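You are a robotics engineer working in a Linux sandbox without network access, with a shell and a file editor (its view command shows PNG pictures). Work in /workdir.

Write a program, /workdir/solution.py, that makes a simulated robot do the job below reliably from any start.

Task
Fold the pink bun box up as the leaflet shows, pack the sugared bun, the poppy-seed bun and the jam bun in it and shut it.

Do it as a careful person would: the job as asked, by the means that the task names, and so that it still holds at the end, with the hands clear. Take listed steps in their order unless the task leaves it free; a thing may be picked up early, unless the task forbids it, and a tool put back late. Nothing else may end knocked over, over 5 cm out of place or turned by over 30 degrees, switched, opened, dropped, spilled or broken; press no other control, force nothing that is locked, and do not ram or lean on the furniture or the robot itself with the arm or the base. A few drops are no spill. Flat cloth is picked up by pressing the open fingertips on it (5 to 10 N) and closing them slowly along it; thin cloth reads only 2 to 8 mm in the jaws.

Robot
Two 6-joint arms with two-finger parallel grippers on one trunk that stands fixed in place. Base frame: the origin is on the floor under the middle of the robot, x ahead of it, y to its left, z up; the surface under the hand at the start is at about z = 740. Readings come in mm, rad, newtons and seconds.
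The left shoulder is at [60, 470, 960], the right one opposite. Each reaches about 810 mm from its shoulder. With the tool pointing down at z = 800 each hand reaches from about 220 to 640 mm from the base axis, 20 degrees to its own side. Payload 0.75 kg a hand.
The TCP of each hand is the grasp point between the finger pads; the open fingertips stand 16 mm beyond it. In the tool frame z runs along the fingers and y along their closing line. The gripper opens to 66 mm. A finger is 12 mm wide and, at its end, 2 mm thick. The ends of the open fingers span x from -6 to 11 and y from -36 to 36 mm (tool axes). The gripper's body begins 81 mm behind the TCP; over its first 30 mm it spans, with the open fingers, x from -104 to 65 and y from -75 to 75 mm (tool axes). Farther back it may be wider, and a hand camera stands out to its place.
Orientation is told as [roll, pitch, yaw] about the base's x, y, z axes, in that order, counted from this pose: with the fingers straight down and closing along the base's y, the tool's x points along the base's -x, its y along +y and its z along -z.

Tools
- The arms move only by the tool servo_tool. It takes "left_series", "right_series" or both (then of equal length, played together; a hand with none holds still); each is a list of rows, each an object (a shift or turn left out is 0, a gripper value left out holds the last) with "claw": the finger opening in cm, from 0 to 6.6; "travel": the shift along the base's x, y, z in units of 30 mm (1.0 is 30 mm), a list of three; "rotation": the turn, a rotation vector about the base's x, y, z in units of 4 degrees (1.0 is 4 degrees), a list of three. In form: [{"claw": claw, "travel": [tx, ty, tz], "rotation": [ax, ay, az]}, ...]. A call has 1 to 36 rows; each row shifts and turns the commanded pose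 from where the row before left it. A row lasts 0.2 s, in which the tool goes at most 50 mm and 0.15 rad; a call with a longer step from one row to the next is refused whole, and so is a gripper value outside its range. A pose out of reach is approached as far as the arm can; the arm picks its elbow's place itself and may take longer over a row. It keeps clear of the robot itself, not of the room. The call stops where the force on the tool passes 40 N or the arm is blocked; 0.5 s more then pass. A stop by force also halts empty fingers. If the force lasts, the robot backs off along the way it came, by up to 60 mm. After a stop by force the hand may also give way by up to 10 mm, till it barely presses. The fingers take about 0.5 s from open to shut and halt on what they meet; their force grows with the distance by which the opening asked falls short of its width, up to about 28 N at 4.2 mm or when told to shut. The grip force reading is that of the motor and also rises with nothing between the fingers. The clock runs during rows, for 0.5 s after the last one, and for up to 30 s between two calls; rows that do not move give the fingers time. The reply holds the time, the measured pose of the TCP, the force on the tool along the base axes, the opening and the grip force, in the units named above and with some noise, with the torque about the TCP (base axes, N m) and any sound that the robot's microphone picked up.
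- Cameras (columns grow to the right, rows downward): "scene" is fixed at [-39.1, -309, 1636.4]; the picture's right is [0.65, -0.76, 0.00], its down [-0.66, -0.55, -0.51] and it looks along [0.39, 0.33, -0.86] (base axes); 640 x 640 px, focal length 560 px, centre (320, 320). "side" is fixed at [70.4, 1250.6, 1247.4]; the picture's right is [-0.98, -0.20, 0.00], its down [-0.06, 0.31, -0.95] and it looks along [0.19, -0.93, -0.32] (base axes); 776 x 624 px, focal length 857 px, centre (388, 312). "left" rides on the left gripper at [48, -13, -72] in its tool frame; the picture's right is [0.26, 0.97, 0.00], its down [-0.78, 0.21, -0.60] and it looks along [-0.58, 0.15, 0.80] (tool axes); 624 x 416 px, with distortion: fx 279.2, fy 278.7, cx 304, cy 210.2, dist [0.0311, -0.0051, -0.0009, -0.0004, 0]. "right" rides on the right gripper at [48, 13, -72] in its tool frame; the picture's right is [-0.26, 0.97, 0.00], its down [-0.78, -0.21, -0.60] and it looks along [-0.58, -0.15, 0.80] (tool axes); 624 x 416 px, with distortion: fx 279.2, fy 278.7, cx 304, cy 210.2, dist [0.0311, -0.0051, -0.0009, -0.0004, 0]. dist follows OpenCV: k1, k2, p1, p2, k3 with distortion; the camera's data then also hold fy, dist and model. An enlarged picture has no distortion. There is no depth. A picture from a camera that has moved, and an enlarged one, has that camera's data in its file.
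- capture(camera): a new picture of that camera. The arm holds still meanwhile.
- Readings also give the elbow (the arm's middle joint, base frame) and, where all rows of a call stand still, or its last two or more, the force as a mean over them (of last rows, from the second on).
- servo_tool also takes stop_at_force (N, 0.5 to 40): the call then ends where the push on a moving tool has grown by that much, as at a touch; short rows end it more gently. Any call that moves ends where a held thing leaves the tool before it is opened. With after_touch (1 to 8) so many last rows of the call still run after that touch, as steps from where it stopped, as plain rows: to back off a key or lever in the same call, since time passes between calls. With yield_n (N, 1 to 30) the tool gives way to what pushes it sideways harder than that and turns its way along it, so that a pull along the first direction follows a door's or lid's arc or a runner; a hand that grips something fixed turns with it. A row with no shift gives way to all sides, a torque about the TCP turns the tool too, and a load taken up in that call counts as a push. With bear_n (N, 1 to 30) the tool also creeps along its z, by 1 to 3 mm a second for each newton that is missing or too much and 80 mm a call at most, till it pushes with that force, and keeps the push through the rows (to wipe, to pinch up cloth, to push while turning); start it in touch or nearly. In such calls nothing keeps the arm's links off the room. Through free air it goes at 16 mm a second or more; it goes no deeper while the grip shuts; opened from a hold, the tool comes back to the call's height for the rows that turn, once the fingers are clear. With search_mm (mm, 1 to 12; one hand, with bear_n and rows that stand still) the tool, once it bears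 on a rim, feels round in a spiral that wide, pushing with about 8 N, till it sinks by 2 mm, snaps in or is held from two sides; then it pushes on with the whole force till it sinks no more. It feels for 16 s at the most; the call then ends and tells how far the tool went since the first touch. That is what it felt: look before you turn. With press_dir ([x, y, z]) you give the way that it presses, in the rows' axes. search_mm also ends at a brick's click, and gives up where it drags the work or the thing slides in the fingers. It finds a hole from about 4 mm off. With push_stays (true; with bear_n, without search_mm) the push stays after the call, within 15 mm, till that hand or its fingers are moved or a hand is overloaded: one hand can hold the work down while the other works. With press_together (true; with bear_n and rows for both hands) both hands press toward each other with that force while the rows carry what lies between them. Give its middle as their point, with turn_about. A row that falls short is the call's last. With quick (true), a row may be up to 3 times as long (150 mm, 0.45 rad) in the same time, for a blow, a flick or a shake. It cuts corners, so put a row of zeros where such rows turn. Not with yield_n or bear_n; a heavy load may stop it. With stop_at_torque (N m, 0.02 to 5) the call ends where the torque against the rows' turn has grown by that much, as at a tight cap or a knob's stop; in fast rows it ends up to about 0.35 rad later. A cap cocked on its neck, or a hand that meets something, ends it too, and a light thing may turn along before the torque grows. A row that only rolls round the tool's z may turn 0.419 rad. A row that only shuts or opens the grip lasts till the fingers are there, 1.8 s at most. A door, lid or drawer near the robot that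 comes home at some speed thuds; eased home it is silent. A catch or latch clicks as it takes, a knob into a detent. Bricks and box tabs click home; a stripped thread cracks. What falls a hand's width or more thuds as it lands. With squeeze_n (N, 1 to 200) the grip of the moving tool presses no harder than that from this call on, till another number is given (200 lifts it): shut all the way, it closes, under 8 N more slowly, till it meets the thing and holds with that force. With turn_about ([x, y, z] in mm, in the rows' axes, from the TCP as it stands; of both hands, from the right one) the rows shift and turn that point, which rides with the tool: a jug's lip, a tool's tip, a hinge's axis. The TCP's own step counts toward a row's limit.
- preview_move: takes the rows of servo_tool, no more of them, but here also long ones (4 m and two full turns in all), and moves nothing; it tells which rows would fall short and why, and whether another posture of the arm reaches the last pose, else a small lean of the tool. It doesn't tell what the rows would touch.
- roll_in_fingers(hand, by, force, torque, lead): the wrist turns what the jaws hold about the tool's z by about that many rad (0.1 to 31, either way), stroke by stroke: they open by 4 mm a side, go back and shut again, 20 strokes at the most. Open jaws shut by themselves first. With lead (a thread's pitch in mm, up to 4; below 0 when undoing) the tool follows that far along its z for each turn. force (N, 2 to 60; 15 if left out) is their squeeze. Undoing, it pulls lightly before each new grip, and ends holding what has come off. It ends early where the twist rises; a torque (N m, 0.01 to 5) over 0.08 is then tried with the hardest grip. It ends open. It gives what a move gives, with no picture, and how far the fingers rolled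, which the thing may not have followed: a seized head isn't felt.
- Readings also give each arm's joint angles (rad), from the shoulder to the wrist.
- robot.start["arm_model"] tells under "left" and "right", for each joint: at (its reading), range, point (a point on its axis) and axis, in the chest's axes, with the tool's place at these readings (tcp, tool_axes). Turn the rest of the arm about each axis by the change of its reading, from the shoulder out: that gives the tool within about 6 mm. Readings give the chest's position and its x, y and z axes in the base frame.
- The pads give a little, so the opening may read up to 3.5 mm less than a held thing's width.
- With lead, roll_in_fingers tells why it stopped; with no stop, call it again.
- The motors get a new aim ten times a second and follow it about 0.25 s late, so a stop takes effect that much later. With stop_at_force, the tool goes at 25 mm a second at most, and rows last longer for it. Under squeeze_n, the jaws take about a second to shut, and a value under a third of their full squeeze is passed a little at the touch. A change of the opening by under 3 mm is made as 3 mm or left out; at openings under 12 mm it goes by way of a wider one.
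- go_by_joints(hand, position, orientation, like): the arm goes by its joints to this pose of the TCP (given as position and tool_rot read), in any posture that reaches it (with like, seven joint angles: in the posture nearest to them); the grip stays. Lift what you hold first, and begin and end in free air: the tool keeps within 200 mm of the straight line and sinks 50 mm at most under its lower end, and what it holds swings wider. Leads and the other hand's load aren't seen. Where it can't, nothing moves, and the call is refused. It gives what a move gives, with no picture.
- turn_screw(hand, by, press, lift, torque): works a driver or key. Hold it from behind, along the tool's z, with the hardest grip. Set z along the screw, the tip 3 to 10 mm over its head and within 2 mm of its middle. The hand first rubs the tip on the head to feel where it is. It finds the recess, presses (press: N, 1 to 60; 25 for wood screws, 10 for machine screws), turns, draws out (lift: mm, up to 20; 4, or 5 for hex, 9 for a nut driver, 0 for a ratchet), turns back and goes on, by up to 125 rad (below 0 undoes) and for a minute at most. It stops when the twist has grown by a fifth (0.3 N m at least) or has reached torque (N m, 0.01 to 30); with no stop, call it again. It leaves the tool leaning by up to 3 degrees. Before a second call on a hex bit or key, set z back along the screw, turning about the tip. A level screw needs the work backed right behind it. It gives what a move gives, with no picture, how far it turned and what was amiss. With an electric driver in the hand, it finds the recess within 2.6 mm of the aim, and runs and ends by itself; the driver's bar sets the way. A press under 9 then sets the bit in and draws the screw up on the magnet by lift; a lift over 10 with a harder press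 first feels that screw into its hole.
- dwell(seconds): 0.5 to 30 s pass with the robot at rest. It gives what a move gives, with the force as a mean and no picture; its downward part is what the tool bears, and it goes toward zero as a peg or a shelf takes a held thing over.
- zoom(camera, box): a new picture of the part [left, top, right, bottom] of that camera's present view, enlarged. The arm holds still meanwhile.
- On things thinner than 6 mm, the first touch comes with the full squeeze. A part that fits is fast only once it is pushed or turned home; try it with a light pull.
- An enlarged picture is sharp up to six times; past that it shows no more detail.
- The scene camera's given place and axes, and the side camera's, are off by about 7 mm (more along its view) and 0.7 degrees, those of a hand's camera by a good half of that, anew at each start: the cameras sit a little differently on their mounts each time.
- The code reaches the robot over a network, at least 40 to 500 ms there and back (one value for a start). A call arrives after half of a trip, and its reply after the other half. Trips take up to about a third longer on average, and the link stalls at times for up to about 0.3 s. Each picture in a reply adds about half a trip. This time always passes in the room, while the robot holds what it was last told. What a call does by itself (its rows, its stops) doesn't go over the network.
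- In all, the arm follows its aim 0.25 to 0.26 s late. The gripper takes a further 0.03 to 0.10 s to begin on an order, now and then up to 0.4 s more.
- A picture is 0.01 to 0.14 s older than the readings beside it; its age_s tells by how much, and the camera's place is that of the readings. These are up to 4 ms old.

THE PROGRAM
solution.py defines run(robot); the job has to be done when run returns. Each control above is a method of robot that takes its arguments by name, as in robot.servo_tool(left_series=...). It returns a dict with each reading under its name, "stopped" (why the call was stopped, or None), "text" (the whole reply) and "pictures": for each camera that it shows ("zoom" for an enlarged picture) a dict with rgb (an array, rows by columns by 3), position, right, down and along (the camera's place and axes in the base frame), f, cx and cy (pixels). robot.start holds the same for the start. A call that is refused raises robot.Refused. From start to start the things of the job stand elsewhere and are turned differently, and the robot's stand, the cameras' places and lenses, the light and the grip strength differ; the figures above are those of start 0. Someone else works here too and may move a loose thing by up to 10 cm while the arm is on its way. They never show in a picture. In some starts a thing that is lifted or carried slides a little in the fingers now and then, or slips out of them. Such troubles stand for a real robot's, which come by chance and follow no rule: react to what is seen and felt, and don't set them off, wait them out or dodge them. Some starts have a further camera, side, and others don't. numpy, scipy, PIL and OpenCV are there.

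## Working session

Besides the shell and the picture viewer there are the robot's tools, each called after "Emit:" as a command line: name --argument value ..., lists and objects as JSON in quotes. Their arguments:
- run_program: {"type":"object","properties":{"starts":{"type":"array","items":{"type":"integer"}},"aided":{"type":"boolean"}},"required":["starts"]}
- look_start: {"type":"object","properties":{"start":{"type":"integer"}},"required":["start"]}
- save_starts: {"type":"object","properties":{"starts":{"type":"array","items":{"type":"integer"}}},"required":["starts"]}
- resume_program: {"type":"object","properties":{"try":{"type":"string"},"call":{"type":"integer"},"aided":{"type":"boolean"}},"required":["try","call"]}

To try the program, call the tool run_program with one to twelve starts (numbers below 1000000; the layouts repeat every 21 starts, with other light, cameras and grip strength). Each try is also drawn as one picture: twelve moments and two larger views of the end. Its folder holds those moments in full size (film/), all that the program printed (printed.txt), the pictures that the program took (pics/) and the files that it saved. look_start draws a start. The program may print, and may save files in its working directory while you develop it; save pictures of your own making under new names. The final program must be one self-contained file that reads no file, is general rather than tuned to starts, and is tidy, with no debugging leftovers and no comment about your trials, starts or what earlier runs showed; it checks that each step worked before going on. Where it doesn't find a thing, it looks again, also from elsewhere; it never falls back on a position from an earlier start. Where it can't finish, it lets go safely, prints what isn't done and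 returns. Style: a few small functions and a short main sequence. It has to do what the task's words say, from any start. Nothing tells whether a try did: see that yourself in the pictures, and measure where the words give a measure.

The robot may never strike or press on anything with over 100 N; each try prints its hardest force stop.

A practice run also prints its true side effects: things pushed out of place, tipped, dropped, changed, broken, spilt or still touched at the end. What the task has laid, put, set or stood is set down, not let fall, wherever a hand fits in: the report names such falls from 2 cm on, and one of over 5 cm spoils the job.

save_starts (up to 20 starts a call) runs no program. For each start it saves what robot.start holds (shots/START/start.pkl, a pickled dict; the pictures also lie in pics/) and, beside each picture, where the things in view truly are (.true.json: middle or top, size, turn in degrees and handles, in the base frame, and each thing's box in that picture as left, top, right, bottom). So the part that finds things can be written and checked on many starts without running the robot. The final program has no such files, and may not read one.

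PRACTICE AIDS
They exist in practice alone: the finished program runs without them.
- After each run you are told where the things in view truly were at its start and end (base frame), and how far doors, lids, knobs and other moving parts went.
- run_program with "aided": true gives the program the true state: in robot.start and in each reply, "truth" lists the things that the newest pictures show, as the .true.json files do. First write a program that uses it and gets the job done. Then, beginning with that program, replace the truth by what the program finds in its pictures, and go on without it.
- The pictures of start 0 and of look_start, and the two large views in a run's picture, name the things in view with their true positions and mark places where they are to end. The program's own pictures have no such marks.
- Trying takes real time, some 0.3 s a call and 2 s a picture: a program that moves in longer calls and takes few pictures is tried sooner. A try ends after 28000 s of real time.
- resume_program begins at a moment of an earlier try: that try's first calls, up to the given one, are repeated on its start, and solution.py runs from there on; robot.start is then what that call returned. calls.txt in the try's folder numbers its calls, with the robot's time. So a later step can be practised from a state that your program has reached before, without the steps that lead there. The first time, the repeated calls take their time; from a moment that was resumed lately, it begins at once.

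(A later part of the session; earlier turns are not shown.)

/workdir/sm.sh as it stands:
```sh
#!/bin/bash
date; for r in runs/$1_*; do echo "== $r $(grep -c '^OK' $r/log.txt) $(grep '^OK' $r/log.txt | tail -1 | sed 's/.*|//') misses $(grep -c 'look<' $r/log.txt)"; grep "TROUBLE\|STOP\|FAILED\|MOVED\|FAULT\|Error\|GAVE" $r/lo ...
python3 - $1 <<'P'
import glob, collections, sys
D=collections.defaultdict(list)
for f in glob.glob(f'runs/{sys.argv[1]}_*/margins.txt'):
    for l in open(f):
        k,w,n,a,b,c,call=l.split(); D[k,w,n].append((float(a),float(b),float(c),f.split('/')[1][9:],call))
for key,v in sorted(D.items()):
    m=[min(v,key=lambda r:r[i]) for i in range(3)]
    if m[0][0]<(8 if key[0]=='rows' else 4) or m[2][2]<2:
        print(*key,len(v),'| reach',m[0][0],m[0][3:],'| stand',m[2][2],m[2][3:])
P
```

Emit:
run_program --starts '[211,215,244,245,246,247,248,249,251,252,253,254]' --aided true

```text
start 211: the program ran to its end; ended at 2342 s after 1192 calls; force stops 0; side effects: none; picture: runs/112_start211/film.png
truly, at the start (base frame, mm): pink bun box middle [366.0, 112.0, 741.0], turned -69.0 degrees; sugared bun middle [385.0, -184.0, 762.0], turned 82.0 degrees; pink bun box inside top [370.0, 114.0, 742.0], turned -69.0 degrees; poppy-seed bun middle [469.0, -197.0, 762.0], turned 152.0 degrees; jam bun middle [553.0, -209.0, 762.0], turned -138.0 degrees; pink bun box front wall middle [287.0, 82.0, 741.0], turned to 0.0 degrees (shut 90.0, open 0.0); pink bun box back wall middle [445.0, 143.0, 741.0], turned to -0.0 degrees (shut 90.0, open 0.0); pink bun box left outer wall middle [317.0, 240.0, 741.0], turned to -0.0 degrees (shut 90.0, open 0.0); pink bun box left front ear middle [243.0, 201.0, 741.0], turned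 to -0.0 degrees (shut 90.0, open 0.0); bun platter middle [469.0, -197.0, 745.0], turned -98.0 degrees; pink bun box left back ear middle [398.0, 261.0, 741.0], turned to 0.0 degrees (shut 90.0, open 0.0); pink bun box right front ear middle [334.0, -36.0, 741.0], turned to -0.0 degrees (shut 90.0, open 0.0); pink bun box right outer wall middle [415.0, -16.0, 741.0], turned to -0.0 degrees (shut 90.0, open 0.0); pink bun box left wall top middle [305.0, 271.0, 741.0], turned to 0.0 degrees (shut 90.0, open 0.0); pink bun box right back ear middle [489.0, 24.0, 741.0], turned to 0.0 degrees (shut 90.0, open 0.0); pink bun box right wall top middle [427.0, -47.0, 741.0], turned to 0.0 degrees (shut 90.0, open 0.0)
truly, at the end (base frame, mm): pink bun box middle [358.0, 49.0, 741.0], turned -101.0 degrees; sugared bun middle [389.0, 106.0, 754.0], turned 64.0 degrees; pink bun box inside top [362.0, 48.0, 742.0], turned -101.0 degrees; poppy-seed bun middle [361.0, -11.0, 754.0], turned 134.0 degrees; jam bun middle [359.0, 53.0, 754.0], turned -158.0 degrees
truly, parts that move: pink bun box front wall turns from 90 (shut) to 0 (open) degrees: 0 at the start, 0 to 149.2 on the way, 89.4 at the end; pink bun box back wall turns from 90 (shut) to 0 (open) degrees: -0 at the start, -0.1 to 91.2 on the way, 91 at the end; pink bun box left outer wall turns from 90 (shut) to 0 (open) degrees: -0 at the start, -0.3 to 90.5 on the way, 89.6 at the end; pink bun box left front ear turns from 90 (shut) to 0 (open) degrees: -0 at the start, -27.5 to 169.5 on the way, 89.5 at the end; pink bun box left back ear turns from 90 (shut) to 0 (open) degrees: 0 at the start, 0 to 166.9 on the way, 89.5 at the end; pink bun box right front ear turns from 90 (shut) to 0 (open) degrees: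 -0 at the start, -27.5 to 169.7 on the way, 89.5 at the end; pink bun box right outer wall turns from 90 (shut) to 0 (open) degrees: -0 at the start, -0.1 to 90.5 on the way, 89.6 at the end; pink bun box left wall top turns from 90 (shut) to 0 (open) degrees: 0 at the start, -0.1 to 91.1 on the way, 89.2 at the end

start 215: the program ran to its end; ended at 2239 s after 1121 calls; force stops 0; side effects: none; picture: runs/112_start215/film.png
truly, at the start (base frame, mm): pink bun box middle [301.0, 163.0, 741.0], turned -117.0 degrees; sugared bun middle [413.0, -176.0, 762.0], turned 8.0 degrees; pink bun box inside top [305.0, 161.0, 742.0], turned -117.0 degrees; poppy-seed bun middle [426.0, -260.0, 762.0], turned 78.0 degrees; jam bun middle [438.0, -344.0, 762.0], turned 148.0 degrees; bun platter middle [426.0, -260.0, 745.0], turned -172.0 degrees; bun box leaflet middle [653.0, -151.0, 883.0], turned -104.0 degrees; pink bun box right lid wing middle [397.0, -21.0, 741.0], turned to 0.0 degrees (shut 90.0, open 0.0); pink bun box right outer wall middle [239.0, 41.0, 741.0], turned to -0.0 degrees (shut 90.0, open 0.0); pink bun box right back ear middle [318.0, 12.0, 741.0], turned to 0.0 degrees (shut 90.0, open 0.0); pink bun box right wall top middle [224.0, 11.0, 741.0], turned to 0.0 degrees (shut 90.0, open 0.0); pink bun box back wall middle [377.0, 125.0, 741.0], turned to -0.0 degrees (shut 90.0, open 0.0); pink bun box front wall middle [226.0, 201.0, 741.0], turned to 0.0 degrees (shut 90.0, open 0.0); pink bun box right inner wall middle [209.0, -18.0, 741.0], turned to 0.0 degrees (shut 90.0, open 0.0); pink bun box lid middle [451.0, 87.0, 741.0], turned to -0.0 degrees (shut 90.0, open 0.0); pink bun box left outer wall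 middle [363.0, 285.0, 741.0], turned to -0.0 degrees (shut 90.0, open 0.0)
truly, at the end (base frame, mm): pink bun box middle [353.0, 54.0, 741.0], turned -94.0 degrees; sugared bun middle [377.0, 111.0, 754.0], turned -17.0 degrees; pink bun box inside top [357.0, 53.0, 742.0], turned -94.0 degrees; poppy-seed bun middle [369.0, -5.0, 754.0], turned 122.0 degrees; jam bun middle [358.0, 55.0, 754.0], turned 140.0 degrees; checked towel middle [319.0, 572.0, 760.0], its own corners [[289.0, 641.0, 741.0], [413.0, 591.0, 741.0], [435.0, 497.0, 741.0], [216.0, 552.0, 742.0]], 22% lying open
truly, parts that move: pink bun box right lid wing turns from 90 (shut) to 0 (open) degrees: 0 at the start, 0 to 172 on the way, 103.2 at the end; pink bun box right outer wall turns from 90 (shut) to 0 (open) degrees: -0 at the start, -0.1 to 90.4 on the way, 89.6 at the end; pink bun box right back ear turns from 90 (shut) to 0 (open) degrees: 0 at the start, 0 to 172 on the way, 89.5 at the end; pink bun box right wall top turns from 90 (shut) to 0 (open) degrees: 0 at the start, -0.1 to 91.8 on the way, 89.8 at the end; pink bun box back wall turns from 90 (shut) to 0 (open) degrees: -0 at the start, -0.1 to 91.2 on the way, 91 at the end; pink bun box front wall turns from 90 (shut) to 0 (open) degrees: 0 at the start, 0 to 151.5 on the way, 89.3 at the end; pink bun box right inner wall turns from 90 (shut) to 0 (open) degrees: 0 at the start, -0.2 to 155.9 on the way, 89.5 at the end; pink bun box lid turns from 90 (shut) to 0 (open) degrees: -0 at the start, -5.1 to 91.2 on the way, 91.2 at the end

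start 244: the program ran to its end; ended at 2113 s after 1072 calls; force stops 1, the hardest at 40 N; side effects: none; picture: runs/112_start244/film.png
truly, at the start (base frame, mm): pink bun box middle [340.0, 68.0, 741.0], turned -75.0 degrees; sugared bun middle [526.0, -277.0, 762.0], turned -173.0 degrees; pink bun box inside top [344.0, 69.0, 742.0], turned -75.0 degrees; poppy-seed bun middle [515.0, -193.0, 762.0], turned -103.0 degrees; jam bun middle [504.0, -109.0, 762.0], turned -33.0 degrees; pink bun box back wall middle [422.0, 90.0, 741.0], turned to -0.0 degrees (shut 90.0, open 0.0); pink bun box front wall middle [259.0, 46.0, 741.0], turned to 0.0 degrees (shut 90.0, open 0.0); pink bun box left outer wall middle [304.0, 200.0, 741.0], turned to -0.0 degrees (shut 90.0, open 0.0); pink bun box left back ear middle [387.0, 212.0, 741.0], turned to 0.0 degrees (shut 90.0, open 0.0); pink bun box left front ear middle [227.0, 169.0, 741.0], turned to -0.0 degrees (shut 90.0, open 0.0); pink bun box left wall top middle [296.0, 233.0, 741.0], turned to 0.0 degrees (shut 90.0, open 0.0); pink bun box lid middle [502.0, 112.0, 741.0], turned to -0.0 degrees (shut 90.0, open 0.0); pink bun box right outer wall middle [376.0, -64.0, 741.0], turned to -0.0 degrees (shut 90.0, open 0.0); pink bun box left inner wall middle [287.0, 264.0, 741.0], turned to 0.0 degrees (shut 90.0, open 0.0); pink bun box right back ear middle [453.0, -33.0, 741.0], turned to 0.0 degrees (shut 90.0, open 0.0); pink bun box right front ear middle [293.0, -76.0, 741.0], turned to -0.0 degrees (shut 90.0, open 0.0)
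truly, at the end (base frame, mm): pink bun box middle [353.0, 57.0, 741.0], turned -95.0 degrees; sugared bun middle [377.0, 114.0, 754.0], turned -76.0 degrees; pink bun box inside top [357.0, 57.0, 742.0], turned -95.0 degrees; poppy-seed bun middle [367.0, -3.0, 754.0], turned -114.0 degrees; jam bun middle [356.0, 58.0, 754.0], turned -57.0 degrees
truly, parts that move: pink bun box back wall turns from 90 (shut) to 0 (open) degrees: -0 at the start, -0.2 to 91.2 on the way, 90.9 at the end; pink bun box front wall turns from 90 (shut) to 0 (open) degrees: 0 at the start, 0 to 148.7 on the way, 89.4 at the end; pink bun box left outer wall turns from 90 (shut) to 0 (open) degrees: -0 at the start, -0.2 to 90.5 on the way, 89.6 at the end; pink bun box left back ear turns from 90 (shut) to 0 (open) degrees: 0 at the start, 0 to 165.4 on the way, 89.5 at the end; pink bun box left front ear turns from 90 (shut) to 0 (open) degrees: -0 at the start, -26.1 to 172 on the way, 89.5 at the end; pink bun box left wall top turns from 90 (shut) to 0 (open) degrees: 0 at the start, -0.4 to 87.5 on the way, 84.6 at the end; pink bun box lid turns from 90 (shut) to 0 (open) degrees: -0 at the start, -4.5 to 91.3 on the way, 91.3 at the end; pink bun box right outer wall turns from 90 (shut) to 0 (open) degrees: -0 at the start, -0.2 to 90.4 on the way, 89.6 at the end

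start 245: the program ran to its end; ended at 2439 s after 1163 calls; force stops 0; side effects: none; picture: runs/112_start245/film.png
truly, at the start (base frame, mm): pink bun box middle [319.0, 96.0, 741.0], turned -82.0 degrees; sugared bun middle [524.0, -184.0, 762.0], turned 21.0 degrees; pink bun box inside top [323.0, 96.0, 742.0], turned -82.0 degrees; poppy-seed bun middle [554.0, -263.0, 762.0], turned 91.0 degrees; jam bun middle [584.0, -342.0, 762.0], turned 161.0 degrees; bun platter middle [554.0, -263.0, 745.0], turned -159.0 degrees; pink bun box right inner wall middle [347.0, -105.0, 741.0], turned to 0.0 degrees (shut 90.0, open 0.0); pink bun box front wall middle [235.0, 84.0, 741.0], turned to 0.0 degrees (shut 90.0, open 0.0); pink bun box right front ear middle [254.0, -41.0, 741.0], turned to -0.0 degrees (shut 90.0, open 0.0); pink bun box right outer wall middle [338.0, -40.0, 741.0], turned to -0.0 degrees (shut 90.0, open 0.0); pink bun box right wall top middle [342.0, -73.0, 741.0], turned to 0.0 degrees (shut 90.0, open 0.0); pink bun box back wall middle [402.0, 108.0, 741.0], turned to -0.0 degrees (shut 90.0, open 0.0); pink bun box right back ear middle [418.0, -18.0, 741.0], turned to 0.0 degrees (shut 90.0, open 0.0); pink bun box left front ear middle [219.0, 210.0, 741.0], turned to -0.0 degrees (shut 90.0, open 0.0); pink bun box left outer wall middle [299.0, 232.0, 741.0], turned to -0.0 degrees (shut 90.0, open 0.0); pink bun box left back ear middle [383.0, 233.0, 741.0], turned to 0.0 degrees (shut 90.0, open 0.0)
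truly, at the end (base frame, mm): pink bun box middle [357.0, 55.0, 741.0], turned -95.0 degrees; sugared bun middle [382.0, 114.0, 754.0], turned 21.0 degrees; pink bun box inside top [361.0, 55.0, 742.0], turned -95.0 degrees; poppy-seed bun middle [370.0, -5.0, 754.0], turned 73.0 degrees; jam bun middle [358.0, 57.0, 754.0], turned 150.0 degrees
truly, parts that move: pink bun box right inner wall turns from 90 (shut) to 0 (open) degrees: 0 at the start, -0.4 to 155.7 on the way, 89.6 at the end; pink bun box front wall turns from 90 (shut) to 0 (open) degrees: 0 at the start, 0 to 150.1 on the way, 89.4 at the end; pink bun box right front ear turns from 90 (shut) to 0 (open) degrees: -0 at the start, -27.7 to 170.4 on the way, 89.5 at the end; pink bun box right outer wall turns from 90 (shut) to 0 (open) degrees: -0 at the start, -0.1 to 90.4 on the way, 89.6 at the end; pink bun box right wall top turns from 90 (shut) to 0 (open) degrees: 0 at the start, 0 to 91.6 on the way, 89.8 at the end; pink bun box back wall turns from 90 (shut) to 0 (open) degrees: -0 at the start, -0.1 to 91.2 on the way, 91 at the end; pink bun box right back ear turns from 90 (shut) to 0 (open) degrees: 0 at the start, 0 to 166.7 on the way, 89.5 at the end; pink bun box left front ear turns from 90 (shut) to 0 (open) degrees: -0 at the start, -27.7 to 171.7 on the way, 89.5 at the end

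start 246: the program ran to its end; ended at 2079 s after 1142 calls; force stops 0; side effects: none; picture: runs/112_start246/film.png
truly, at the start (base frame, mm): pink bun box middle [352.0, 149.0, 741.0], turned -66.0 degrees; sugared bun middle [440.0, -178.0, 762.0], turned -62.0 degrees; pink bun box inside top [356.0, 150.0, 742.0], turned -66.0 degrees; poppy-seed bun middle [365.0, -217.0, 762.0], turned 8.0 degrees; jam bun middle [289.0, -256.0, 762.0], turned 78.0 degrees; bun platter middle [365.0, -217.0, 745.0], turned 118.0 degrees; pink bun box front wall middle [275.0, 115.0, 741.0], turned to 0.0 degrees (shut 90.0, open 0.0); pink bun box right front ear middle [327.0, -1.0, 741.0], turned to -0.0 degrees (shut 90.0, open 0.0); pink bun box right outer wall middle [407.0, 23.0, 741.0], turned to -0.0 degrees (shut 90.0, open 0.0); kefir jar lid middle [420.0, -482.0, 747.0], turned 90.0 degrees; pink bun box left front ear middle [226.0, 232.0, 741.0], turned to -0.0 degrees (shut 90.0, open 0.0); pink bun box right wall top middle [420.0, -7.0, 741.0], turned to 0.0 degrees (shut 90.0, open 0.0); pink bun box right inner wall middle [434.0, -38.0, 741.0], turned to 0.0 degrees (shut 90.0, open 0.0); pink bun box back wall middle [430.0, 182.0, 741.0], turned to -0.0 degrees (shut 90.0, open 0.0); kefir jar lid middle [502.0, -482.0, 747.0], turned 90.0 degrees; pink bun box left outer wall middle [298.0, 274.0, 741.0], turned to -0.0 degrees (shut 90.0, open 0.0)
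truly, at the end (base frame, mm): pink bun box middle [354.0, 54.0, 741.0], turned -94.0 degrees; sugared bun middle [379.0, 114.0, 754.0], turned -82.0 degrees; pink bun box inside top [358.0, 54.0, 742.0], turned -94.0 degrees; poppy-seed bun middle [369.0, -5.0, 754.0], turned -18.0 degrees; jam bun middle [360.0, 58.0, 754.0], turned 148.0 degrees
truly, parts that move: pink bun box front wall turns from 90 (shut) to 0 (open) degrees: 0 at the start, 0 to 148.9 on the way, 89.2 at the end; pink bun box right front ear turns from 90 (shut) to 0 (open) degrees: -0 at the start, -26.6 to 171.7 on the way, 89.5 at the end; pink bun box right outer wall turns from 90 (shut) to 0 (open) degrees: -0 at the start, -0.1 to 90.5 on the way, 89.6 at the end; pink bun box left front ear turns from 90 (shut) to 0 (open) degrees: -0 at the start, -26.6 to 172 on the way, 89.5 at the end; pink bun box right wall top turns from 90 (shut) to 0 (open) degrees: 0 at the start, -0.5 to 93.5 on the way, 92 at the end; pink bun box right inner wall turns from 90 (shut) to 0 (open) degrees: 0 at the start, -0.7 to 155.8 on the way, 87.3 at the end; pink bun box back wall turns from 90 (shut) to 0 (open) degrees: -0 at the start, -0.1 to 91.2 on the way, 91.2 at the end; pink bun box left outer wall turns from 90 (shut) to 0 (open) degrees: -0 at the start, -0.7 to 90.5 on the way, 89.6 at the end

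start 247: the program ran to its end; ended at 1910 s after 1077 calls; force stops 0; side effects: none; picture: runs/112_start247/film.png
truly, at the start (base frame, mm): pink bun box middle [273.0, 157.0, 741.0], turned -74.0 degrees; sugared bun middle [449.0, -291.0, 762.0], turned 157.0 degrees; pink bun box inside top [277.0, 158.0, 742.0], turned -74.0 degrees; poppy-seed bun middle [483.0, -213.0, 762.0], turned -133.0 degrees; jam bun middle [517.0, -135.0, 762.0], turned -63.0 degrees; pink bun box back wall middle [354.0, 180.0, 741.0], turned to -0.0 degrees (shut 90.0, open 0.0); pink bun box right back ear middle [387.0, 57.0, 741.0], turned to 0.0 degrees (shut 90.0, open 0.0); pink bun box right outer wall middle [310.0, 25.0, 741.0], turned to -0.0 degrees (shut 90.0, open 0.0); pink bun box lid middle [435.0, 202.0, 741.0], turned to -0.0 degrees (shut 90.0, open 0.0); pink bun box front wall middle [192.0, 134.0, 741.0], turned to 0.0 degrees (shut 90.0, open 0.0); pink bun box right inner wall middle [328.0, -39.0, 741.0], turned to 0.0 degrees (shut 90.0, open 0.0); pink bun box right wall top middle [319.0, -7.0, 741.0], turned to 0.0 degrees (shut 90.0, open 0.0); pink bun box left back ear middle [319.0, 301.0, 741.0], turned to 0.0 degrees (shut 90.0, open 0.0); pink bun box right lid wing middle [468.0, 86.0, 741.0], turned to 0.0 degrees (shut 90.0, open 0.0); pink bun box right front ear middle [227.0, 12.0, 741.0], turned to -0.0 degrees (shut 90.0, open 0.0); pink bun box left outer wall middle [236.0, 289.0, 741.0], turned to -0.0 degrees (shut 90.0, open 0.0)
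truly, at the end (base frame, mm): pink bun box middle [351.0, 55.0, 741.0], turned -95.0 degrees; sugared bun middle [377.0, 115.0, 754.0], turned 146.0 degrees; pink bun box inside top [355.0, 54.0, 742.0], turned -95.0 degrees; poppy-seed bun middle [368.0, -5.0, 754.0], turned -141.0 degrees; jam bun middle [356.0, 56.0, 754.0], turned -80.0 degrees; checked towel middle [319.0, 572.0, 760.0], its own corners [[288.0, 641.0, 741.0], [412.0, 592.0, 741.0], [434.0, 497.0, 741.0], [216.0, 552.0, 742.0]], 22% lying open
truly, parts that move: pink bun box back wall turns from 90 (shut) to 0 (open) degrees: -0 at the start, -0.1 to 91.2 on the way, 91.2 at the end; pink bun box right back ear turns from 90 (shut) to 0 (open) degrees: 0 at the start, 0 to 166.1 on the way, 89.5 at the end; pink bun box right outer wall turns from 90 (shut) to 0 (open) degrees: -0 at the start, -0.1 to 90.4 on the way, 89.6 at the end; pink bun box lid turns from 90 (shut) to 0 (open) degrees: -0 at the start, -4.4 to 91.1 on the way, 91 at the end; pink bun box front wall turns from 90 (shut) to 0 (open) degrees: 0 at the start, 0 to 148.1 on the way, 89.2 at the end; pink bun box right inner wall turns from 90 (shut) to 0 (open) degrees: 0 at the start, -0.3 to 155.9 on the way, 92.3 at the end; pink bun box right wall top turns from 90 (shut) to 0 (open) degrees: 0 at the start, -0.1 to 90.2 on the way, 87 at the end; pink bun box left back ear turns from 90 (shut) to 0 (open) degrees: 0 at the start, 0 to 165.3 on the way, 89.5 at the end

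start 248: the program ran to its end; ended at 2130 s after 1128 calls; force stops 0; side effects: none; picture: runs/112_start248/film.png
truly, at the start (base frame, mm): pink bun box middle [292.0, 184.0, 741.0], turned -72.0 degrees; sugared bun middle [419.0, -98.0, 762.0], turned 16.0 degrees; pink bun box inside top [296.0, 185.0, 742.0], turned -72.0 degrees; poppy-seed bun middle [442.0, -180.0, 762.0], turned 86.0 degrees; jam bun middle [465.0, -262.0, 762.0], turned 156.0 degrees; bun platter middle [442.0, -180.0, 745.0], turned -164.0 degrees; pink bun box right outer wall middle [335.0, 54.0, 741.0], turned to -0.0 degrees (shut 90.0, open 0.0); pink bun box right back ear middle [410.0, 89.0, 741.0], turned to 0.0 degrees (shut 90.0, open 0.0); pink bun box right wall top middle [345.0, 22.0, 741.0], turned to 0.0 degrees (shut 90.0, open 0.0); pink bun box back wall middle [372.0, 210.0, 741.0], turned to -0.0 degrees (shut 90.0, open 0.0); pink bun box right front ear middle [253.0, 37.0, 741.0], turned to -0.0 degrees (shut 90.0, open 0.0); pink bun box right inner wall middle [356.0, -9.0, 741.0], turned to 0.0 degrees (shut 90.0, open 0.0); pink bun box front wall middle [212.0, 157.0, 741.0], turned to 0.0 degrees (shut 90.0, open 0.0); pink bun box right lid wing middle [490.0, 122.0, 741.0], turned to 0.0 degrees (shut 90.0, open 0.0); pink bun box lid middle [451.0, 237.0, 741.0], turned to -0.0 degrees (shut 90.0, open 0.0); bun box leaflet middle [691.0, -122.0, 883.0], turned -92.0 degrees
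truly, at the end (base frame, mm): pink bun box middle [346.0, 72.0, 741.0], turned -96.0 degrees; sugared bun middle [374.0, 128.0, 754.0], turned -31.0 degrees; pink bun box inside top [350.0, 72.0, 742.0], turned -96.0 degrees; poppy-seed bun middle [357.0, 10.0, 754.0], turned 73.0 degrees; jam bun middle [348.0, 69.0, 754.0], turned 148.0 degrees; checked towel middle [319.0, 622.0, 760.0], its own corners [[289.0, 691.0, 741.0], [413.0, 641.0, 741.0], [435.0, 547.0, 741.0], [216.0, 602.0, 742.0]], 22% lying open
truly, parts that move: pink bun box right outer wall turns from 90 (shut) to 0 (open) degrees: -0 at the start, -0.1 to 90.4 on the way, 89.6 at the end; pink bun box right back ear turns from 90 (shut) to 0 (open) degrees: 0 at the start, 0 to 168 on the way, 89.5 at the end; pink bun box right wall top turns from 90 (shut) to 0 (open) degrees: 0 at the start, -0.1 to 100.4 on the way, 89.3 at the end; pink bun box back wall turns from 90 (shut) to 0 (open) degrees: -0 at the start, -0.1 to 91.2 on the way, 91 at the end; pink bun box right front ear turns from 90 (shut) to 0 (open) degrees: -0 at the start, -36.6 to 170.8 on the way, 89.5 at the end; pink bun box right inner wall turns from 90 (shut) to 0 (open) degrees: 0 at the start, -0.6 to 156 on the way, 90 at the end; pink bun box front wall turns from 90 (shut) to 0 (open) degrees: 0 at the start, 0 to 151.4 on the way, 89.4 at the end; pink bun box right lid wing turns from 90 (shut) to 0 (open) degrees: 0 at the start, 0 to 172 on the way, 102.4 at the end

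start 249: the program ran to its end; ended at 2017 s after 1079 calls; force stops 0; side effects: none; picture: runs/112_start249/film.png
truly, at the start (base frame, mm): pink bun box middle [386.0, 114.0, 741.0], turned -123.0 degrees; sugared bun middle [573.0, -300.0, 762.0], turned -127.0 degrees; pink bun box inside top [390.0, 112.0, 742.0], turned -123.0 degrees; poppy-seed bun middle [505.0, -249.0, 762.0], turned -57.0 degrees; jam bun middle [436.0, -199.0, 762.0], turned 13.0 degrees; pink bun box right outer wall middle [313.0, -1.0, 741.0], turned to -0.0 degrees (shut 90.0, open 0.0); pink bun box right wall top middle [295.0, -29.0, 741.0], turned to 0.0 degrees (shut 90.0, open 0.0); pink bun box right front ear middle [248.0, 52.0, 741.0], turned to -0.0 degrees (shut 90.0, open 0.0); pink bun box right back ear middle [388.0, -37.0, 741.0], turned to 0.0 degrees (shut 90.0, open 0.0); pink bun box front wall middle [316.0, 160.0, 741.0], turned to 0.0 degrees (shut 90.0, open 0.0); pink bun box back wall middle [458.0, 69.0, 741.0], turned to -0.0 degrees (shut 90.0, open 0.0); pink bun box right inner wall middle [277.0, -57.0, 741.0], turned to 0.0 degrees (shut 90.0, open 0.0); pink bun box right lid wing middle [464.0, -78.0, 741.0], turned to 0.0 degrees (shut 90.0, open 0.0); pink bun box lid middle [528.0, 24.0, 741.0], turned to -0.0 degrees (shut 90.0, open 0.0); pink bun box left outer wall middle [460.0, 230.0, 741.0], turned to -0.0 degrees (shut 90.0, open 0.0); pink bun box left front ear middle [385.0, 266.0, 741.0], turned to -0.0 degrees (shut 90.0, open 0.0)
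truly, at the end (base frame, mm): pink bun box middle [358.0, 44.0, 741.0], turned -97.0 degrees; sugared bun middle [384.0, 101.0, 754.0], turned -159.0 degrees; pink bun box inside top [362.0, 43.0, 742.0], turned -97.0 degrees; poppy-seed bun middle [368.0, -15.0, 754.0], turned -68.0 degrees; jam bun middle [362.0, 45.0, 754.0], turned -7.0 degrees
truly, parts that move: pink bun box right outer wall turns from 90 (shut) to 0 (open) degrees: -0 at the start, -0.1 to 90.5 on the way, 89.6 at the end; pink bun box right wall top turns from 90 (shut) to 0 (open) degrees: 0 at the start, -2.4 to 92.4 on the way, 90.7 at the end; pink bun box right front ear turns from 90 (shut) to 0 (open) degrees: -0 at the start, -27.7 to 170.2 on the way, 89.5 at the end; pink bun box right back ear turns from 90 (shut) to 0 (open) degrees: 0 at the start, 0 to 170.9 on the way, 89.5 at the end; pink bun box front wall turns from 90 (shut) to 0 (open) degrees: 0 at the start, 0 to 150.2 on the way, 89.3 at the end; pink bun box back wall turns from 90 (shut) to 0 (open) degrees: -0 at the start, -0.2 to 91.2 on the way, 91.1 at the end; pink bun box right inner wall turns from 90 (shut) to 0 (open) degrees: 0 at the start, -0.7 to 155.8 on the way, 88.6 at the end; pink bun box right lid wing turns from 90 (shut) to 0 (open) degrees: 0 at the start, 0 to 172 on the way, 103.2 at the end

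start 251: the program ran to its end; ended at 2521 s after 1284 calls; force stops 0; side effects: none; picture: runs/112_start251/film.png
truly, at the start (base frame, mm): pink bun box middle [344.0, 169.0, 741.0], turned -115.0 degrees; sugared bun middle [554.0, -178.0, 762.0], turned -34.0 degrees; pink bun box inside top [348.0, 167.0, 742.0], turned -115.0 degrees; poppy-seed bun middle [507.0, -249.0, 762.0], turned 36.0 degrees; jam bun middle [460.0, -320.0, 762.0], turned 106.0 degrees; pink bun box right outer wall middle [287.0, 44.0, 741.0], turned to -0.0 degrees (shut 90.0, open 0.0); pink bun box back wall middle [421.0, 133.0, 741.0], turned to -0.0 degrees (shut 90.0, open 0.0); pink bun box front wall middle [268.0, 204.0, 741.0], turned to 0.0 degrees (shut 90.0, open 0.0); pink bun box right back ear middle [366.0, 19.0, 741.0], turned to 0.0 degrees (shut 90.0, open 0.0); pink bun box right front ear middle [216.0, 88.0, 741.0], turned to -0.0 degrees (shut 90.0, open 0.0); pink bun box right wall top middle [273.0, 14.0, 741.0], turned to 0.0 degrees (shut 90.0, open 0.0); bun platter middle [507.0, -249.0, 745.0], turned 146.0 degrees; pink bun box right inner wall middle [259.0, -16.0, 741.0], turned to 0.0 degrees (shut 90.0, open 0.0); pink bun box lid middle [497.0, 98.0, 741.0], turned to -0.0 degrees (shut 90.0, open 0.0); pink bun box right lid wing middle [447.0, -12.0, 741.0], turned to 0.0 degrees (shut 90.0, open 0.0); pink bun box left outer wall middle [402.0, 293.0, 741.0], turned to -0.0 degrees (shut 90.0, open 0.0)
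truly, at the end (base frame, mm): pink bun box middle [351.0, 44.0, 741.0], turned -94.0 degrees; sugared bun middle [377.0, 101.0, 754.0], turned 40.0 degrees; pink bun box inside top [355.0, 44.0, 742.0], turned -94.0 degrees; poppy-seed bun middle [366.0, -18.0, 754.0], turned 14.0 degrees; jam bun middle [356.0, 44.0, 754.0], turned 100.0 degrees; checked towel middle [319.0, 572.0, 760.0], its own corners [[289.0, 641.0, 741.0], [413.0, 591.0, 741.0], [435.0, 497.0, 741.0], [216.0, 552.0, 742.0]], 22% lying open
truly, parts that move: pink bun box right outer wall turns from 90 (shut) to 0 (open) degrees: -0 at the start, -0.1 to 90.4 on the way, 89.6 at the end; pink bun box back wall turns from 90 (shut) to 0 (open) degrees: -0 at the start, -0.2 to 91.2 on the way, 91.1 at the end; pink bun box front wall turns from 90 (shut) to 0 (open) degrees: 0 at the start, 0 to 148.6 on the way, 89.3 at the end; pink bun box right back ear turns from 90 (shut) to 0 (open) degrees: 0 at the start, 0 to 167.1 on the way, 89.5 at the end; pink bun box right front ear turns from 90 (shut) to 0 (open) degrees: -0 at the start, -26 to 170.5 on the way, 89.5 at the end; pink bun box right wall top turns from 90 (shut) to 0 (open) degrees: 0 at the start, 0 to 92.4 on the way, 90.7 at the end; pink bun box right inner wall turns from 90 (shut) to 0 (open) degrees: 0 at the start, -0.6 to 155.8 on the way, 88.6 at the end; pink bun box lid turns from 90 (shut) to 0 (open) degrees: -0 at the start, -5 to 91.5 on the way, 91.2 at the end

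start 252: the program ran to its end; ended at 2129 s after 1155 calls; force stops 0; side effects: none; picture: runs/112_start252/film.png
truly, at the start (base frame, mm): pink bun box middle [282.0, 162.0, 741.0], turned -104.0 degrees; sugared bun middle [297.0, -202.0, 762.0], turned 97.0 degrees; pink bun box inside top [286.0, 162.0, 742.0], turned -104.0 degrees; poppy-seed bun middle [381.0, -192.0, 762.0], turned 167.0 degrees; jam bun middle [465.0, -182.0, 762.0], turned -123.0 degrees; bun platter middle [381.0, -192.0, 745.0], turned -83.0 degrees; pink bun box back wall middle [364.0, 142.0, 741.0], turned to -0.0 degrees (shut 90.0, open 0.0); pink bun box right back ear middle [332.0, 19.0, 741.0], turned to 0.0 degrees (shut 90.0, open 0.0); pink bun box right inner wall middle [233.0, -35.0, 741.0], turned to 0.0 degrees (shut 90.0, open 0.0); pink bun box right outer wall middle [249.0, 30.0, 741.0], turned to -0.0 degrees (shut 90.0, open 0.0); pink bun box lid middle [445.0, 122.0, 741.0], turned to -0.0 degrees (shut 90.0, open 0.0); pink bun box right lid wing middle [417.0, 4.0, 741.0], turned to 0.0 degrees (shut 90.0, open 0.0); pink bun box right wall top middle [241.0, -3.0, 741.0], turned to 0.0 degrees (shut 90.0, open 0.0); pink bun box front wall middle [200.0, 183.0, 741.0], turned to 0.0 degrees (shut 90.0, open 0.0); pink bun box right front ear middle [171.0, 59.0, 741.0], turned to -0.0 degrees (shut 90.0, open 0.0); pink bun box left back ear middle [393.0, 266.0, 741.0], turned to 0.0 degrees (shut 90.0, open 0.0)
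truly, at the end (base frame, mm): pink bun box middle [347.0, 50.0, 741.0], turned -100.0 degrees; sugared bun middle [376.0, 102.0, 754.0], turned 142.0 degrees; pink bun box inside top [351.0, 49.0, 742.0], turned -100.0 degrees; poppy-seed bun middle [358.0, -12.0, 754.0], turned 170.0 degrees; jam bun middle [349.0, 52.0, 754.0], turned -140.0 degrees; checked towel middle [319.0, 622.0, 760.0], its own corners [[289.0, 691.0, 741.0], [413.0, 641.0, 741.0], [435.0, 547.0, 741.0], [216.0, 602.0, 742.0]], 22% lying open
truly, parts that move: pink bun box back wall turns from 90 (shut) to 0 (open) degrees: -0 at the start, -0.1 to 91.2 on the way, 90.8 at the end; pink bun box right back ear turns from 90 (shut) to 0 (open) degrees: 0 at the start, 0 to 166.7 on the way, 89.5 at the end; pink bun box right inner wall turns from 90 (shut) to 0 (open) degrees: 0 at the start, -0.2 to 155.9 on the way, 91.8 at the end; pink bun box right outer wall turns from 90 (shut) to 0 (open) degrees: -0 at the start, -0.1 to 90.3 on the way, 89.6 at the end; pink bun box lid turns from 90 (shut) to 0 (open) degrees: -0 at the start, -4 to 91.5 on the way, 91.5 at the end; pink bun box right lid wing turns from 90 (shut) to 0 (open) degrees: 0 at the start, 0 to 172 on the way, 103.2 at the end; pink bun box right wall top turns from 90 (shut) to 0 (open) degrees: 0 at the start, -0.4 to 90.2 on the way, 87.5 at the end; pink bun box front wall turns from 90 (shut) to 0 (open) degrees: 0 at the start, 0 to 149.3 on the way, 89.4 at the end

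start 253: the program ran to its end; ended at 1307 s after 742 calls; force stops 1, the hardest at 40 N; side effects: none; picture: runs/112_start253/film.png
truly, at the start (base frame, mm): pink bun box middle [366.0, 112.0, 741.0], turned -69.0 degrees; sugared bun middle [385.0, -184.0, 762.0], turned 82.0 degrees; pink bun box inside top [370.0, 114.0, 742.0], turned -69.0 degrees; poppy-seed bun middle [469.0, -197.0, 762.0], turned 152.0 degrees; jam bun middle [553.0, -209.0, 762.0], turned -138.0 degrees; bun platter middle [469.0, -197.0, 745.0], turned -98.0 degrees; pink bun box front wall middle [287.0, 82.0, 741.0], turned to 0.0 degrees (shut 90.0, open 0.0); pink bun box right inner wall middle [439.0, -77.0, 741.0], turned to 0.0 degrees (shut 90.0, open 0.0); pink bun box back wall middle [445.0, 143.0, 741.0], turned to -0.0 degrees (shut 90.0, open 0.0); pink bun box right wall top middle [427.0, -47.0, 741.0], turned to 0.0 degrees (shut 90.0, open 0.0); pink bun box right front ear middle [334.0, -36.0, 741.0], turned to -0.0 degrees (shut 90.0, open 0.0); pink bun box right outer wall middle [415.0, -16.0, 741.0], turned to -0.0 degrees (shut 90.0, open 0.0); pink bun box left front ear middle [243.0, 201.0, 741.0], turned to -0.0 degrees (shut 90.0, open 0.0); pink bun box left outer wall middle [317.0, 240.0, 741.0], turned to -0.0 degrees (shut 90.0, open 0.0); pink bun box right back ear middle [489.0, 24.0, 741.0], turned to 0.0 degrees (shut 90.0, open 0.0); pink bun box left back ear middle [398.0, 261.0, 741.0], turned to 0.0 degrees (shut 90.0, open 0.0)
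truly, at the end (base frame, mm): pink bun box middle [404.0, 180.0, 780.0], turned -85.0 degrees; sugared bun middle [385.0, -184.0, 762.0], turned 82.0 degrees; pink bun box inside top [407.0, 180.0, 777.0], turned -85.0 degrees; poppy-seed bun middle [469.0, -197.0, 762.0], turned 152.0 degrees; jam bun middle [553.0, -209.0, 762.0], turned -138.0 degrees
truly, parts that move: pink bun box front wall turns from 90 (shut) to 0 (open) degrees: 0 at the start, 0 to 149 on the way, 88.3 at the end; pink bun box right inner wall turns from 90 (shut) to 0 (open) degrees: 0 at the start, -0.4 to 155.9 on the way, 92.7 at the end; pink bun box back wall turns from 90 (shut) to 0 (open) degrees: -0 at the start, -0.2 to 92.1 on the way, 46.3 at the end; pink bun box right wall top turns from 90 (shut) to 0 (open) degrees: 0 at the start, -0.2 to 18.6 on the way, 7.1 at the end; pink bun box right front ear turns from 90 (shut) to 0 (open) degrees: -0 at the start, -27 to 172 on the way, 90 at the end; pink bun box right outer wall turns from 90 (shut) to 0 (open) degrees: -0 at the start, -0.2 to 85.4 on the way, 47.5 at the end; pink bun box left front ear turns from 90 (shut) to 0 (open) degrees: -0 at the start, -27 to 0.1 on the way, -11.8 at the end; pink bun box left outer wall turns from 90 (shut) to 0 (open) degrees: -0 at the start, -0 to 1.5 on the way, 0.4 at the end

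start 254: the program ran to its end; ended at 2130 s after 1051 calls; force stops 0; side effects: none; picture: runs/112_start254/film.png
truly, at the start (base frame, mm): pink bun box middle [312.0, 71.0, 741.0], turned -63.0 degrees; sugared bun middle [445.0, -251.0, 762.0], turned 23.0 degrees; pink bun box inside top [316.0, 72.0, 742.0], turned -63.0 degrees; poppy-seed bun middle [478.0, -330.0, 762.0], turned 93.0 degrees; jam bun middle [511.0, -408.0, 762.0], turned 163.0 degrees; pink bun box back wall middle [388.0, 109.0, 741.0], turned to -0.0 degrees (shut 90.0, open 0.0); pink bun box right outer wall middle [374.0, -52.0, 741.0], turned to -0.0 degrees (shut 90.0, open 0.0); pink bun box right back ear middle [443.0, -6.0, 741.0], turned to 0.0 degrees (shut 90.0, open 0.0); pink bun box front wall middle [237.0, 33.0, 741.0], turned to 0.0 degrees (shut 90.0, open 0.0); pink bun box right wall top middle [389.0, -82.0, 741.0], turned to 0.0 degrees (shut 90.0, open 0.0); pink bun box right front ear middle [295.0, -80.0, 741.0], turned to -0.0 degrees (shut 90.0, open 0.0); pink bun box lid middle [462.0, 146.0, 741.0], turned to -0.0 degrees (shut 90.0, open 0.0); pink bun box right inner wall middle [404.0, -111.0, 741.0], turned to 0.0 degrees (shut 90.0, open 0.0); pink bun box right lid wing middle [517.0, 39.0, 741.0], turned to 0.0 degrees (shut 90.0, open 0.0); pink bun box left back ear middle [329.0, 221.0, 741.0], turned to 0.0 degrees (shut 90.0, open 0.0); pink bun box left outer wall middle [251.0, 193.0, 741.0], turned to -0.0 degrees (shut 90.0, open 0.0)
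truly, at the end (base frame, mm): pink bun box middle [345.0, 56.0, 741.0], turned -94.0 degrees; sugared bun middle [368.0, 114.0, 754.0], turned 23.0 degrees; pink bun box inside top [349.0, 56.0, 742.0], turned -94.0 degrees; poppy-seed bun middle [360.0, -5.0, 754.0], turned 99.0 degrees; jam bun middle [347.0, 55.0, 754.0], turned 148.0 degrees
truly, parts that move: pink bun box back wall turns from 90 (shut) to 0 (open) degrees: -0 at the start, -0.2 to 91.2 on the way, 91.1 at the end; pink bun box right outer wall turns from 90 (shut) to 0 (open) degrees: -0 at the start, -0.1 to 90.3 on the way, 89.6 at the end; pink bun box right back ear turns from 90 (shut) to 0 (open) degrees: 0 at the start, 0 to 166 on the way, 89.5 at the end; pink bun box front wall turns from 90 (shut) to 0 (open) degrees: 0 at the start, 0 to 146.4 on the way, 89.3 at the end; pink bun box right wall top turns from 90 (shut) to 0 (open) degrees: 0 at the start, 0 to 90.5 on the way, 87.9 at the end; pink bun box right front ear turns from 90 (shut) to 0 (open) degrees: -0 at the start, -20.2 to 169.2 on the way, 89.5 at the end; pink bun box lid turns from 90 (shut) to 0 (open) degrees: -0 at the start, -4.9 to 91.2 on the way, 91.1 at the end; pink bun box right inner wall turns from 90 (shut) to 0 (open) degrees: 0 at the start, -0.6 to 155.9 on the way, 91.4 at the end
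```

```bash
cd /workdir; W=125 ./sm.sh $(ls runs | tail -1 | cut -c1-3); grep -h "REFUSAL\|OFF" runs/$(ls runs | tail -1 | cut -c1-3)_*/log.txt
```

```text
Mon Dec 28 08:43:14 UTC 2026
== runs/112_start211 15  err[-5.  1.  0.]  misses 11
  FAULT moved 1 78 [363. 112.  21.] -> [386. 148.  15.] [389. 148. 741.] 15 t0
  TROUBLE 87 locate<approach<drag the box was moved | [389. 148. 741.] 15 t0 
  FAULT slip sugared 870 [  21. -253.   53.]
  FAULT moved 13 1008 [341.  58.   0.] -> [340. 117.  -4.] [343. 114. 741.] -4 t0
  TROUBLE 1033 locate<deliver<deliver the box was moved | [343. 114. 741.] -4 t0 front?=90 back?=89 lbe?=90 lfe?=90 lo?=90 lt
== runs/112_start215 15  err[ 2. -0.  1.]  misses 10
  FAULT moved 6 434 [372. 200.  -2.] -> [322. 217.   8.] [323. 216. 741.] 7 t0 
  TROUBLE 440 locate<approach<hold the box was moved | [323. 216. 741.] 7 t0 front=90 lbe=96 lfe=-16 rbe=96 rfe?=90 ri?=16
  FAULT moved 9 680 [342.  58.  -0.] -> [419.  54.   4.] [415.  55. 741.] 3 t0 
  TROUBLE 689 locate<approach<take_wall the box was moved | [415.  55. 741.] 3 t0 front=91 back=86 lbe?=90 lfe=90 rbe=90 rfe=
  FAULT slip poppy-seed 920 [   2. -218.   66.]
== runs/112_start244 15  err[-2.  1.  0.]  misses 12
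  FAULT moved 1 77 [338.  68.  15.] -> [323. 131.   8.] [326. 130. 741.] 8 t0 
  TROUBLE 84 locate<approach<drag the box was moved | [326. 130. 741.] 8 t0 
  STOP 261 row 11 (left hand): the force on the tool passed its limit at 40 N (the reading [-2.  1.  5.] [-0.  2. -1.]
  FAULT moved 8 573 [369. 194.  -2.] -> [397. 116.   1.] [398. 115. 741.] 1 t0 
  TROUBLE 580 locate<approach<take_wall the box was moved | [398. 115. 741.] 1 t0 front=88 back=85 lbe?=89 lfe=-11 rbe=90 rfe
  FAULT slip sugared 812 [  -3. -129.   88.]
== runs/112_start245 15  err[-0. -2.  1.]  misses 5
  FAULT moved 1 72 [318.  95.   8.] -> [379. 147.  12.] [379. 147. 741.] 12 t0
  TROUBLE 80 locate<approach<drag the box was moved | [379. 147. 741.] 12 t0 
  FAULT slip sugared 826 [ 182. -233.   27.]
  TROUBLE 892 pack_bun the poppy-seed bun is not in the fingers | [345.  50. 741.] -1 t0 front?=91 back=89 lbe?=90 lfe?=90 lo
  FAULT moved 13 975 [345.  49.  -0.] -> [362. 137.   7.] [363. 136. 741.] 7 t0 
  TROUBLE 998 locate<deliver<deliver the box was moved | [363. 136. 741.] 7 t0 front?=91 back?=89 lbe?=90 lfe?=90 lo?=90 lt?=
== runs/112_start246 15  err[-5.  1.  0.]  misses 10
  FAULT slip sugared 727 [ 101. -232.   28.]
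  FAULT moved 12 810 [342.  57.  -1.] -> [397.  58.   9.] [401.  54. 741.] 9 t0 
  TROUBLE 830 locate<deliver<deliver the box was moved | [401.  54. 741.] 9 t0 front=91 back=89 lbe?=90 lfe?=90 lo?=90 lt?=86
  TROUBLE 879 pack_bun the poppy-seed bun was moved | [346.  57. 741.] 1 t0 front=90 back=89 lbe?=90 lfe?=90 lo?=90 lt?=86 li
  FAULT moved 13 960 [342.  57.   1.] -> [409.  81.  -2.] [412.  78. 741.] -3 t0
  TROUBLE 982 locate<deliver<deliver the box was moved | [412.  78. 741.] -3 t0 front=90 back?=90 lbe?=90 lfe?=90 lo?=90 lt?=
== runs/112_start247 15  err[1. 0. 0.]  misses 10
  FAULT moved 4 323 [362. 192.  -1.] -> [417. 234.  -9.] [414. 234. 741.] -9 t0
  TROUBLE 329 locate<approach<hold the box was moved | [414. 234. 741.] -9 t0 front=88 lbe=92 lfe=-10 rbe?=18 rfe=-10 ri?=16
  FAULT moved 9 641 [347.  49.  -2.] -> [341. 104.   3.] [337. 104. 741.] 3 t0 
  TROUBLE 649 locate<approach<take_wall the box was moved | [337. 104. 741.] 3 t0 front=91 back=86 lbe?=90 lfe?=89 rbe=90 rfe
  FAULT slip jam 903 [  -4. -191.   80.]
== runs/112_start248 15  err[-0.  1. -0.]  misses 6
  FAULT moved 11 766 [335.  67.  -3.] -> [310. 135.   4.] [309. 134. 741.] 4 t0 
  TROUBLE 778 locate<approach<take_wall the box was moved | [309. 134. 741.] 4 t0 front=91 back=89 lbe=90 lfe=90 lo=90 lt=86 
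  FAULT slip sugared 837 [  36. -380.   51.]
  FAULT moved 14 998 [337.  66.  -0.] -> [374. 120.   6.] [374. 119. 741.] 6 t0 
  TROUBLE 1005 locate<approach<fold_wings the box was moved | [374. 119. 741.] 6 t0 front=91 back=90 lbe=90 lfe=90 lo=90 lt=8
== runs/112_start249 15  err[-2.  1.  0.]  misses 10
  FAULT moved 3 338 [359. 192.  -2.] -> [346. 107.  -4.] [349. 106. 741.] -4 t0
  TROUBLE 347 locate<approach<hold the box was moved | [349. 106. 741.] -4 t0 front=89 lbe=21 lfe?=-13 rbe=18 rfe=-13 ri=14
  FAULT moved 8 631 [372. 193.  -4.] -> [369. 284.  -4.] [371. 283. 741.] -4 t0
  TROUBLE 640 locate<approach<take_wall the box was moved | [371. 283. 741.] -4 t0 front=89 back=85 lbe=91 lfe?=-12 rbe=90 rf
  FAULT slip sugared 858 [  23. -244.   54.]
== runs/112_start251 15  err[-0.  3.  1.]  misses 14
  FAULT moved 1 79 [343. 173. -25.] -> [394. 192. -26.] [393. 187. 741.] -26 t
  TROUBLE 86 locate<approach<drag the box was moved | [393. 187. 741.] -26 t0 
  TROUBLE 132 locate<drag<arrange the box was moved | [376. 179. 741.] -17 t0 
  FAULT moved 7 722 [366. 199.  -0.] -> [378. 117.   6.] [376. 111. 741.] 6 t0 
  TROUBLE 730 locate<approach<raise_back the box was moved | [376. 111. 741.] 6 t0 front=88 lbe=96 lfe=-11 rbe=93 rfe?=90 ro?
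  FAULT slip sugared 1031 [ 187. -252.   55.]
== runs/112_start252 15  err[5. 1. 0.]  misses 7
  FAULT moved 1 77 [287. 166. -14.] -> [326. 196. -11.] [320. 193. 741.] -10 t
  TROUBLE 86 locate<approach<drag the box was moved | [320. 193. 741.] -10 t0 
  FAULT moved 9 717 [343.  57.  -0.] -> [324. 114.   8.] [316. 112. 741.] 8 t0 
  TROUBLE 726 locate<approach<take_wall the box was moved | [316. 112. 741.] 8 t0 front=91 back=86 lbe?=89 lfe?=88 rbe=90 rfe
  FAULT slip poppy-seed 933 [  -3. -134.   88.]
== runs/112_start253 7  err[-7.  5.  0.]  misses 16
  FAULT moved 2 294 [359. 176.  -0.] -> [351. 255.  -7.] [357. 251. 741.] -8 t0
  TROUBLE 303 locate<approach<hold the box was moved | [357. 251. 741.] -8 t0 front=12 lbe?=24 rbe=12 ri=16
  FAULT moved 6 525 [370. 194.   0.] -> [329. 206.   2.] [331. 204. 741.] 2 t0 
  TROUBLE 531 locate<approach<hold the box was moved | [331. 204. 741.] 2 t0 front=89 lbe=92 lfe=-12 rbe=92 rfe=90 ri?=16
  STOP 669 row 17 (left hand): the force on the tool passed its limit at 40 N (the reading [-1. -0.  1.] [-1. -2.  0.]
  TROUBLE 669 move<tuck_inner<lock_wall stopped in row 17 (left hand): the force on the tool passed its limit at 40 N (the re
  TROUBLE 697 review the box is not to be seen | [404. 180. 780.] 5 t46 front?=88 back?=46 lbe?=88 lfe?=-12 rbe?=85 rfe?=90 r
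  TROUBLE 712 review the box is not to be seen | [404. 180. 780.] 5 t46 front?=88 back?=46 lbe?=88 lfe?=-12 rbe?=85 rfe?=90 r
  TROUBLE 727 review the box is not to be seen | [404. 180. 780.] 5 t46 front?=88 back?=46 lbe?=88 lfe?=-12 rbe?=85 rfe?=90 r
  TROUBLE 742 review the box is not to be seen | [404. 180. 780.] 5 t46 front?=88 back?=46 lbe?=88 lfe?=-12 rbe?=85 rfe?=90 r
FAILED 7 lock the right wall
== runs/112_start254 15  err[1. 3. 0.]  misses 5
  FAULT moved 6 363 [364. 197.   0.] -> [327. 136. -10.] [320. 133. 741.] -10 t
  TROUBLE 372 locate<approach<hold the box was moved | [320. 133. 741.] -10 t0 front=87 lbe=92 lfe=-7 rbe?=92 rfe=89 ri?=16
  FAULT slip sugared 729 [  13. -231.   59.]
  FAULT moved 12 804 [347.  48.   1.] -> [330. 125.   6.] [330. 120. 741.] 6 t0 
  TROUBLE 824 locate<deliver<deliver the box was moved | [330. 120. 741.] 6 t0 front?=90 back?=89 lbe?=90 lfe?=90 lo?=90 lt?=
  TROUBLE 911 pack_bun the jam bun was moved | [344.  46. 741.] 0 t0 front?=90 back?=89 lbe?=90 lfe?=90 lo?=90 lt?=88 li?=92 
first choose_grasp<pack_bun right 53 | reach 3.0 ('215', '868') | stand 8.0 ('252', '962')
rows move<lead_tuck_in<shut_lid right 187 | reach 170.0 ('215', '1076') | stand -8.0 ('248', '1108')
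rows move<let_go<carry left 60 | reach 35.0 ('251', '850') | stand -22.0 ('248', '759')
rows move<let_go<park right 176 | reach 24.0 ('215', '340') | stand -14.0 ('247', '1072')
rows move<rise<station right 626 | reach 10.0 ('247', '37') | stand -14.0 ('247', '1073')
rows move<settle<carry left 195 | reach 35.0 ('251', '848') | stand -21.0 ('248', '753')
rows move<settle<take_wall left 209 | reach 43.0 ('252', '700') | stand -22.0 ('248', '812')
rows move<take_wall<carry left 60 | reach 43.0 ('252', '706') | stand -22.0 ('248', '814')
```

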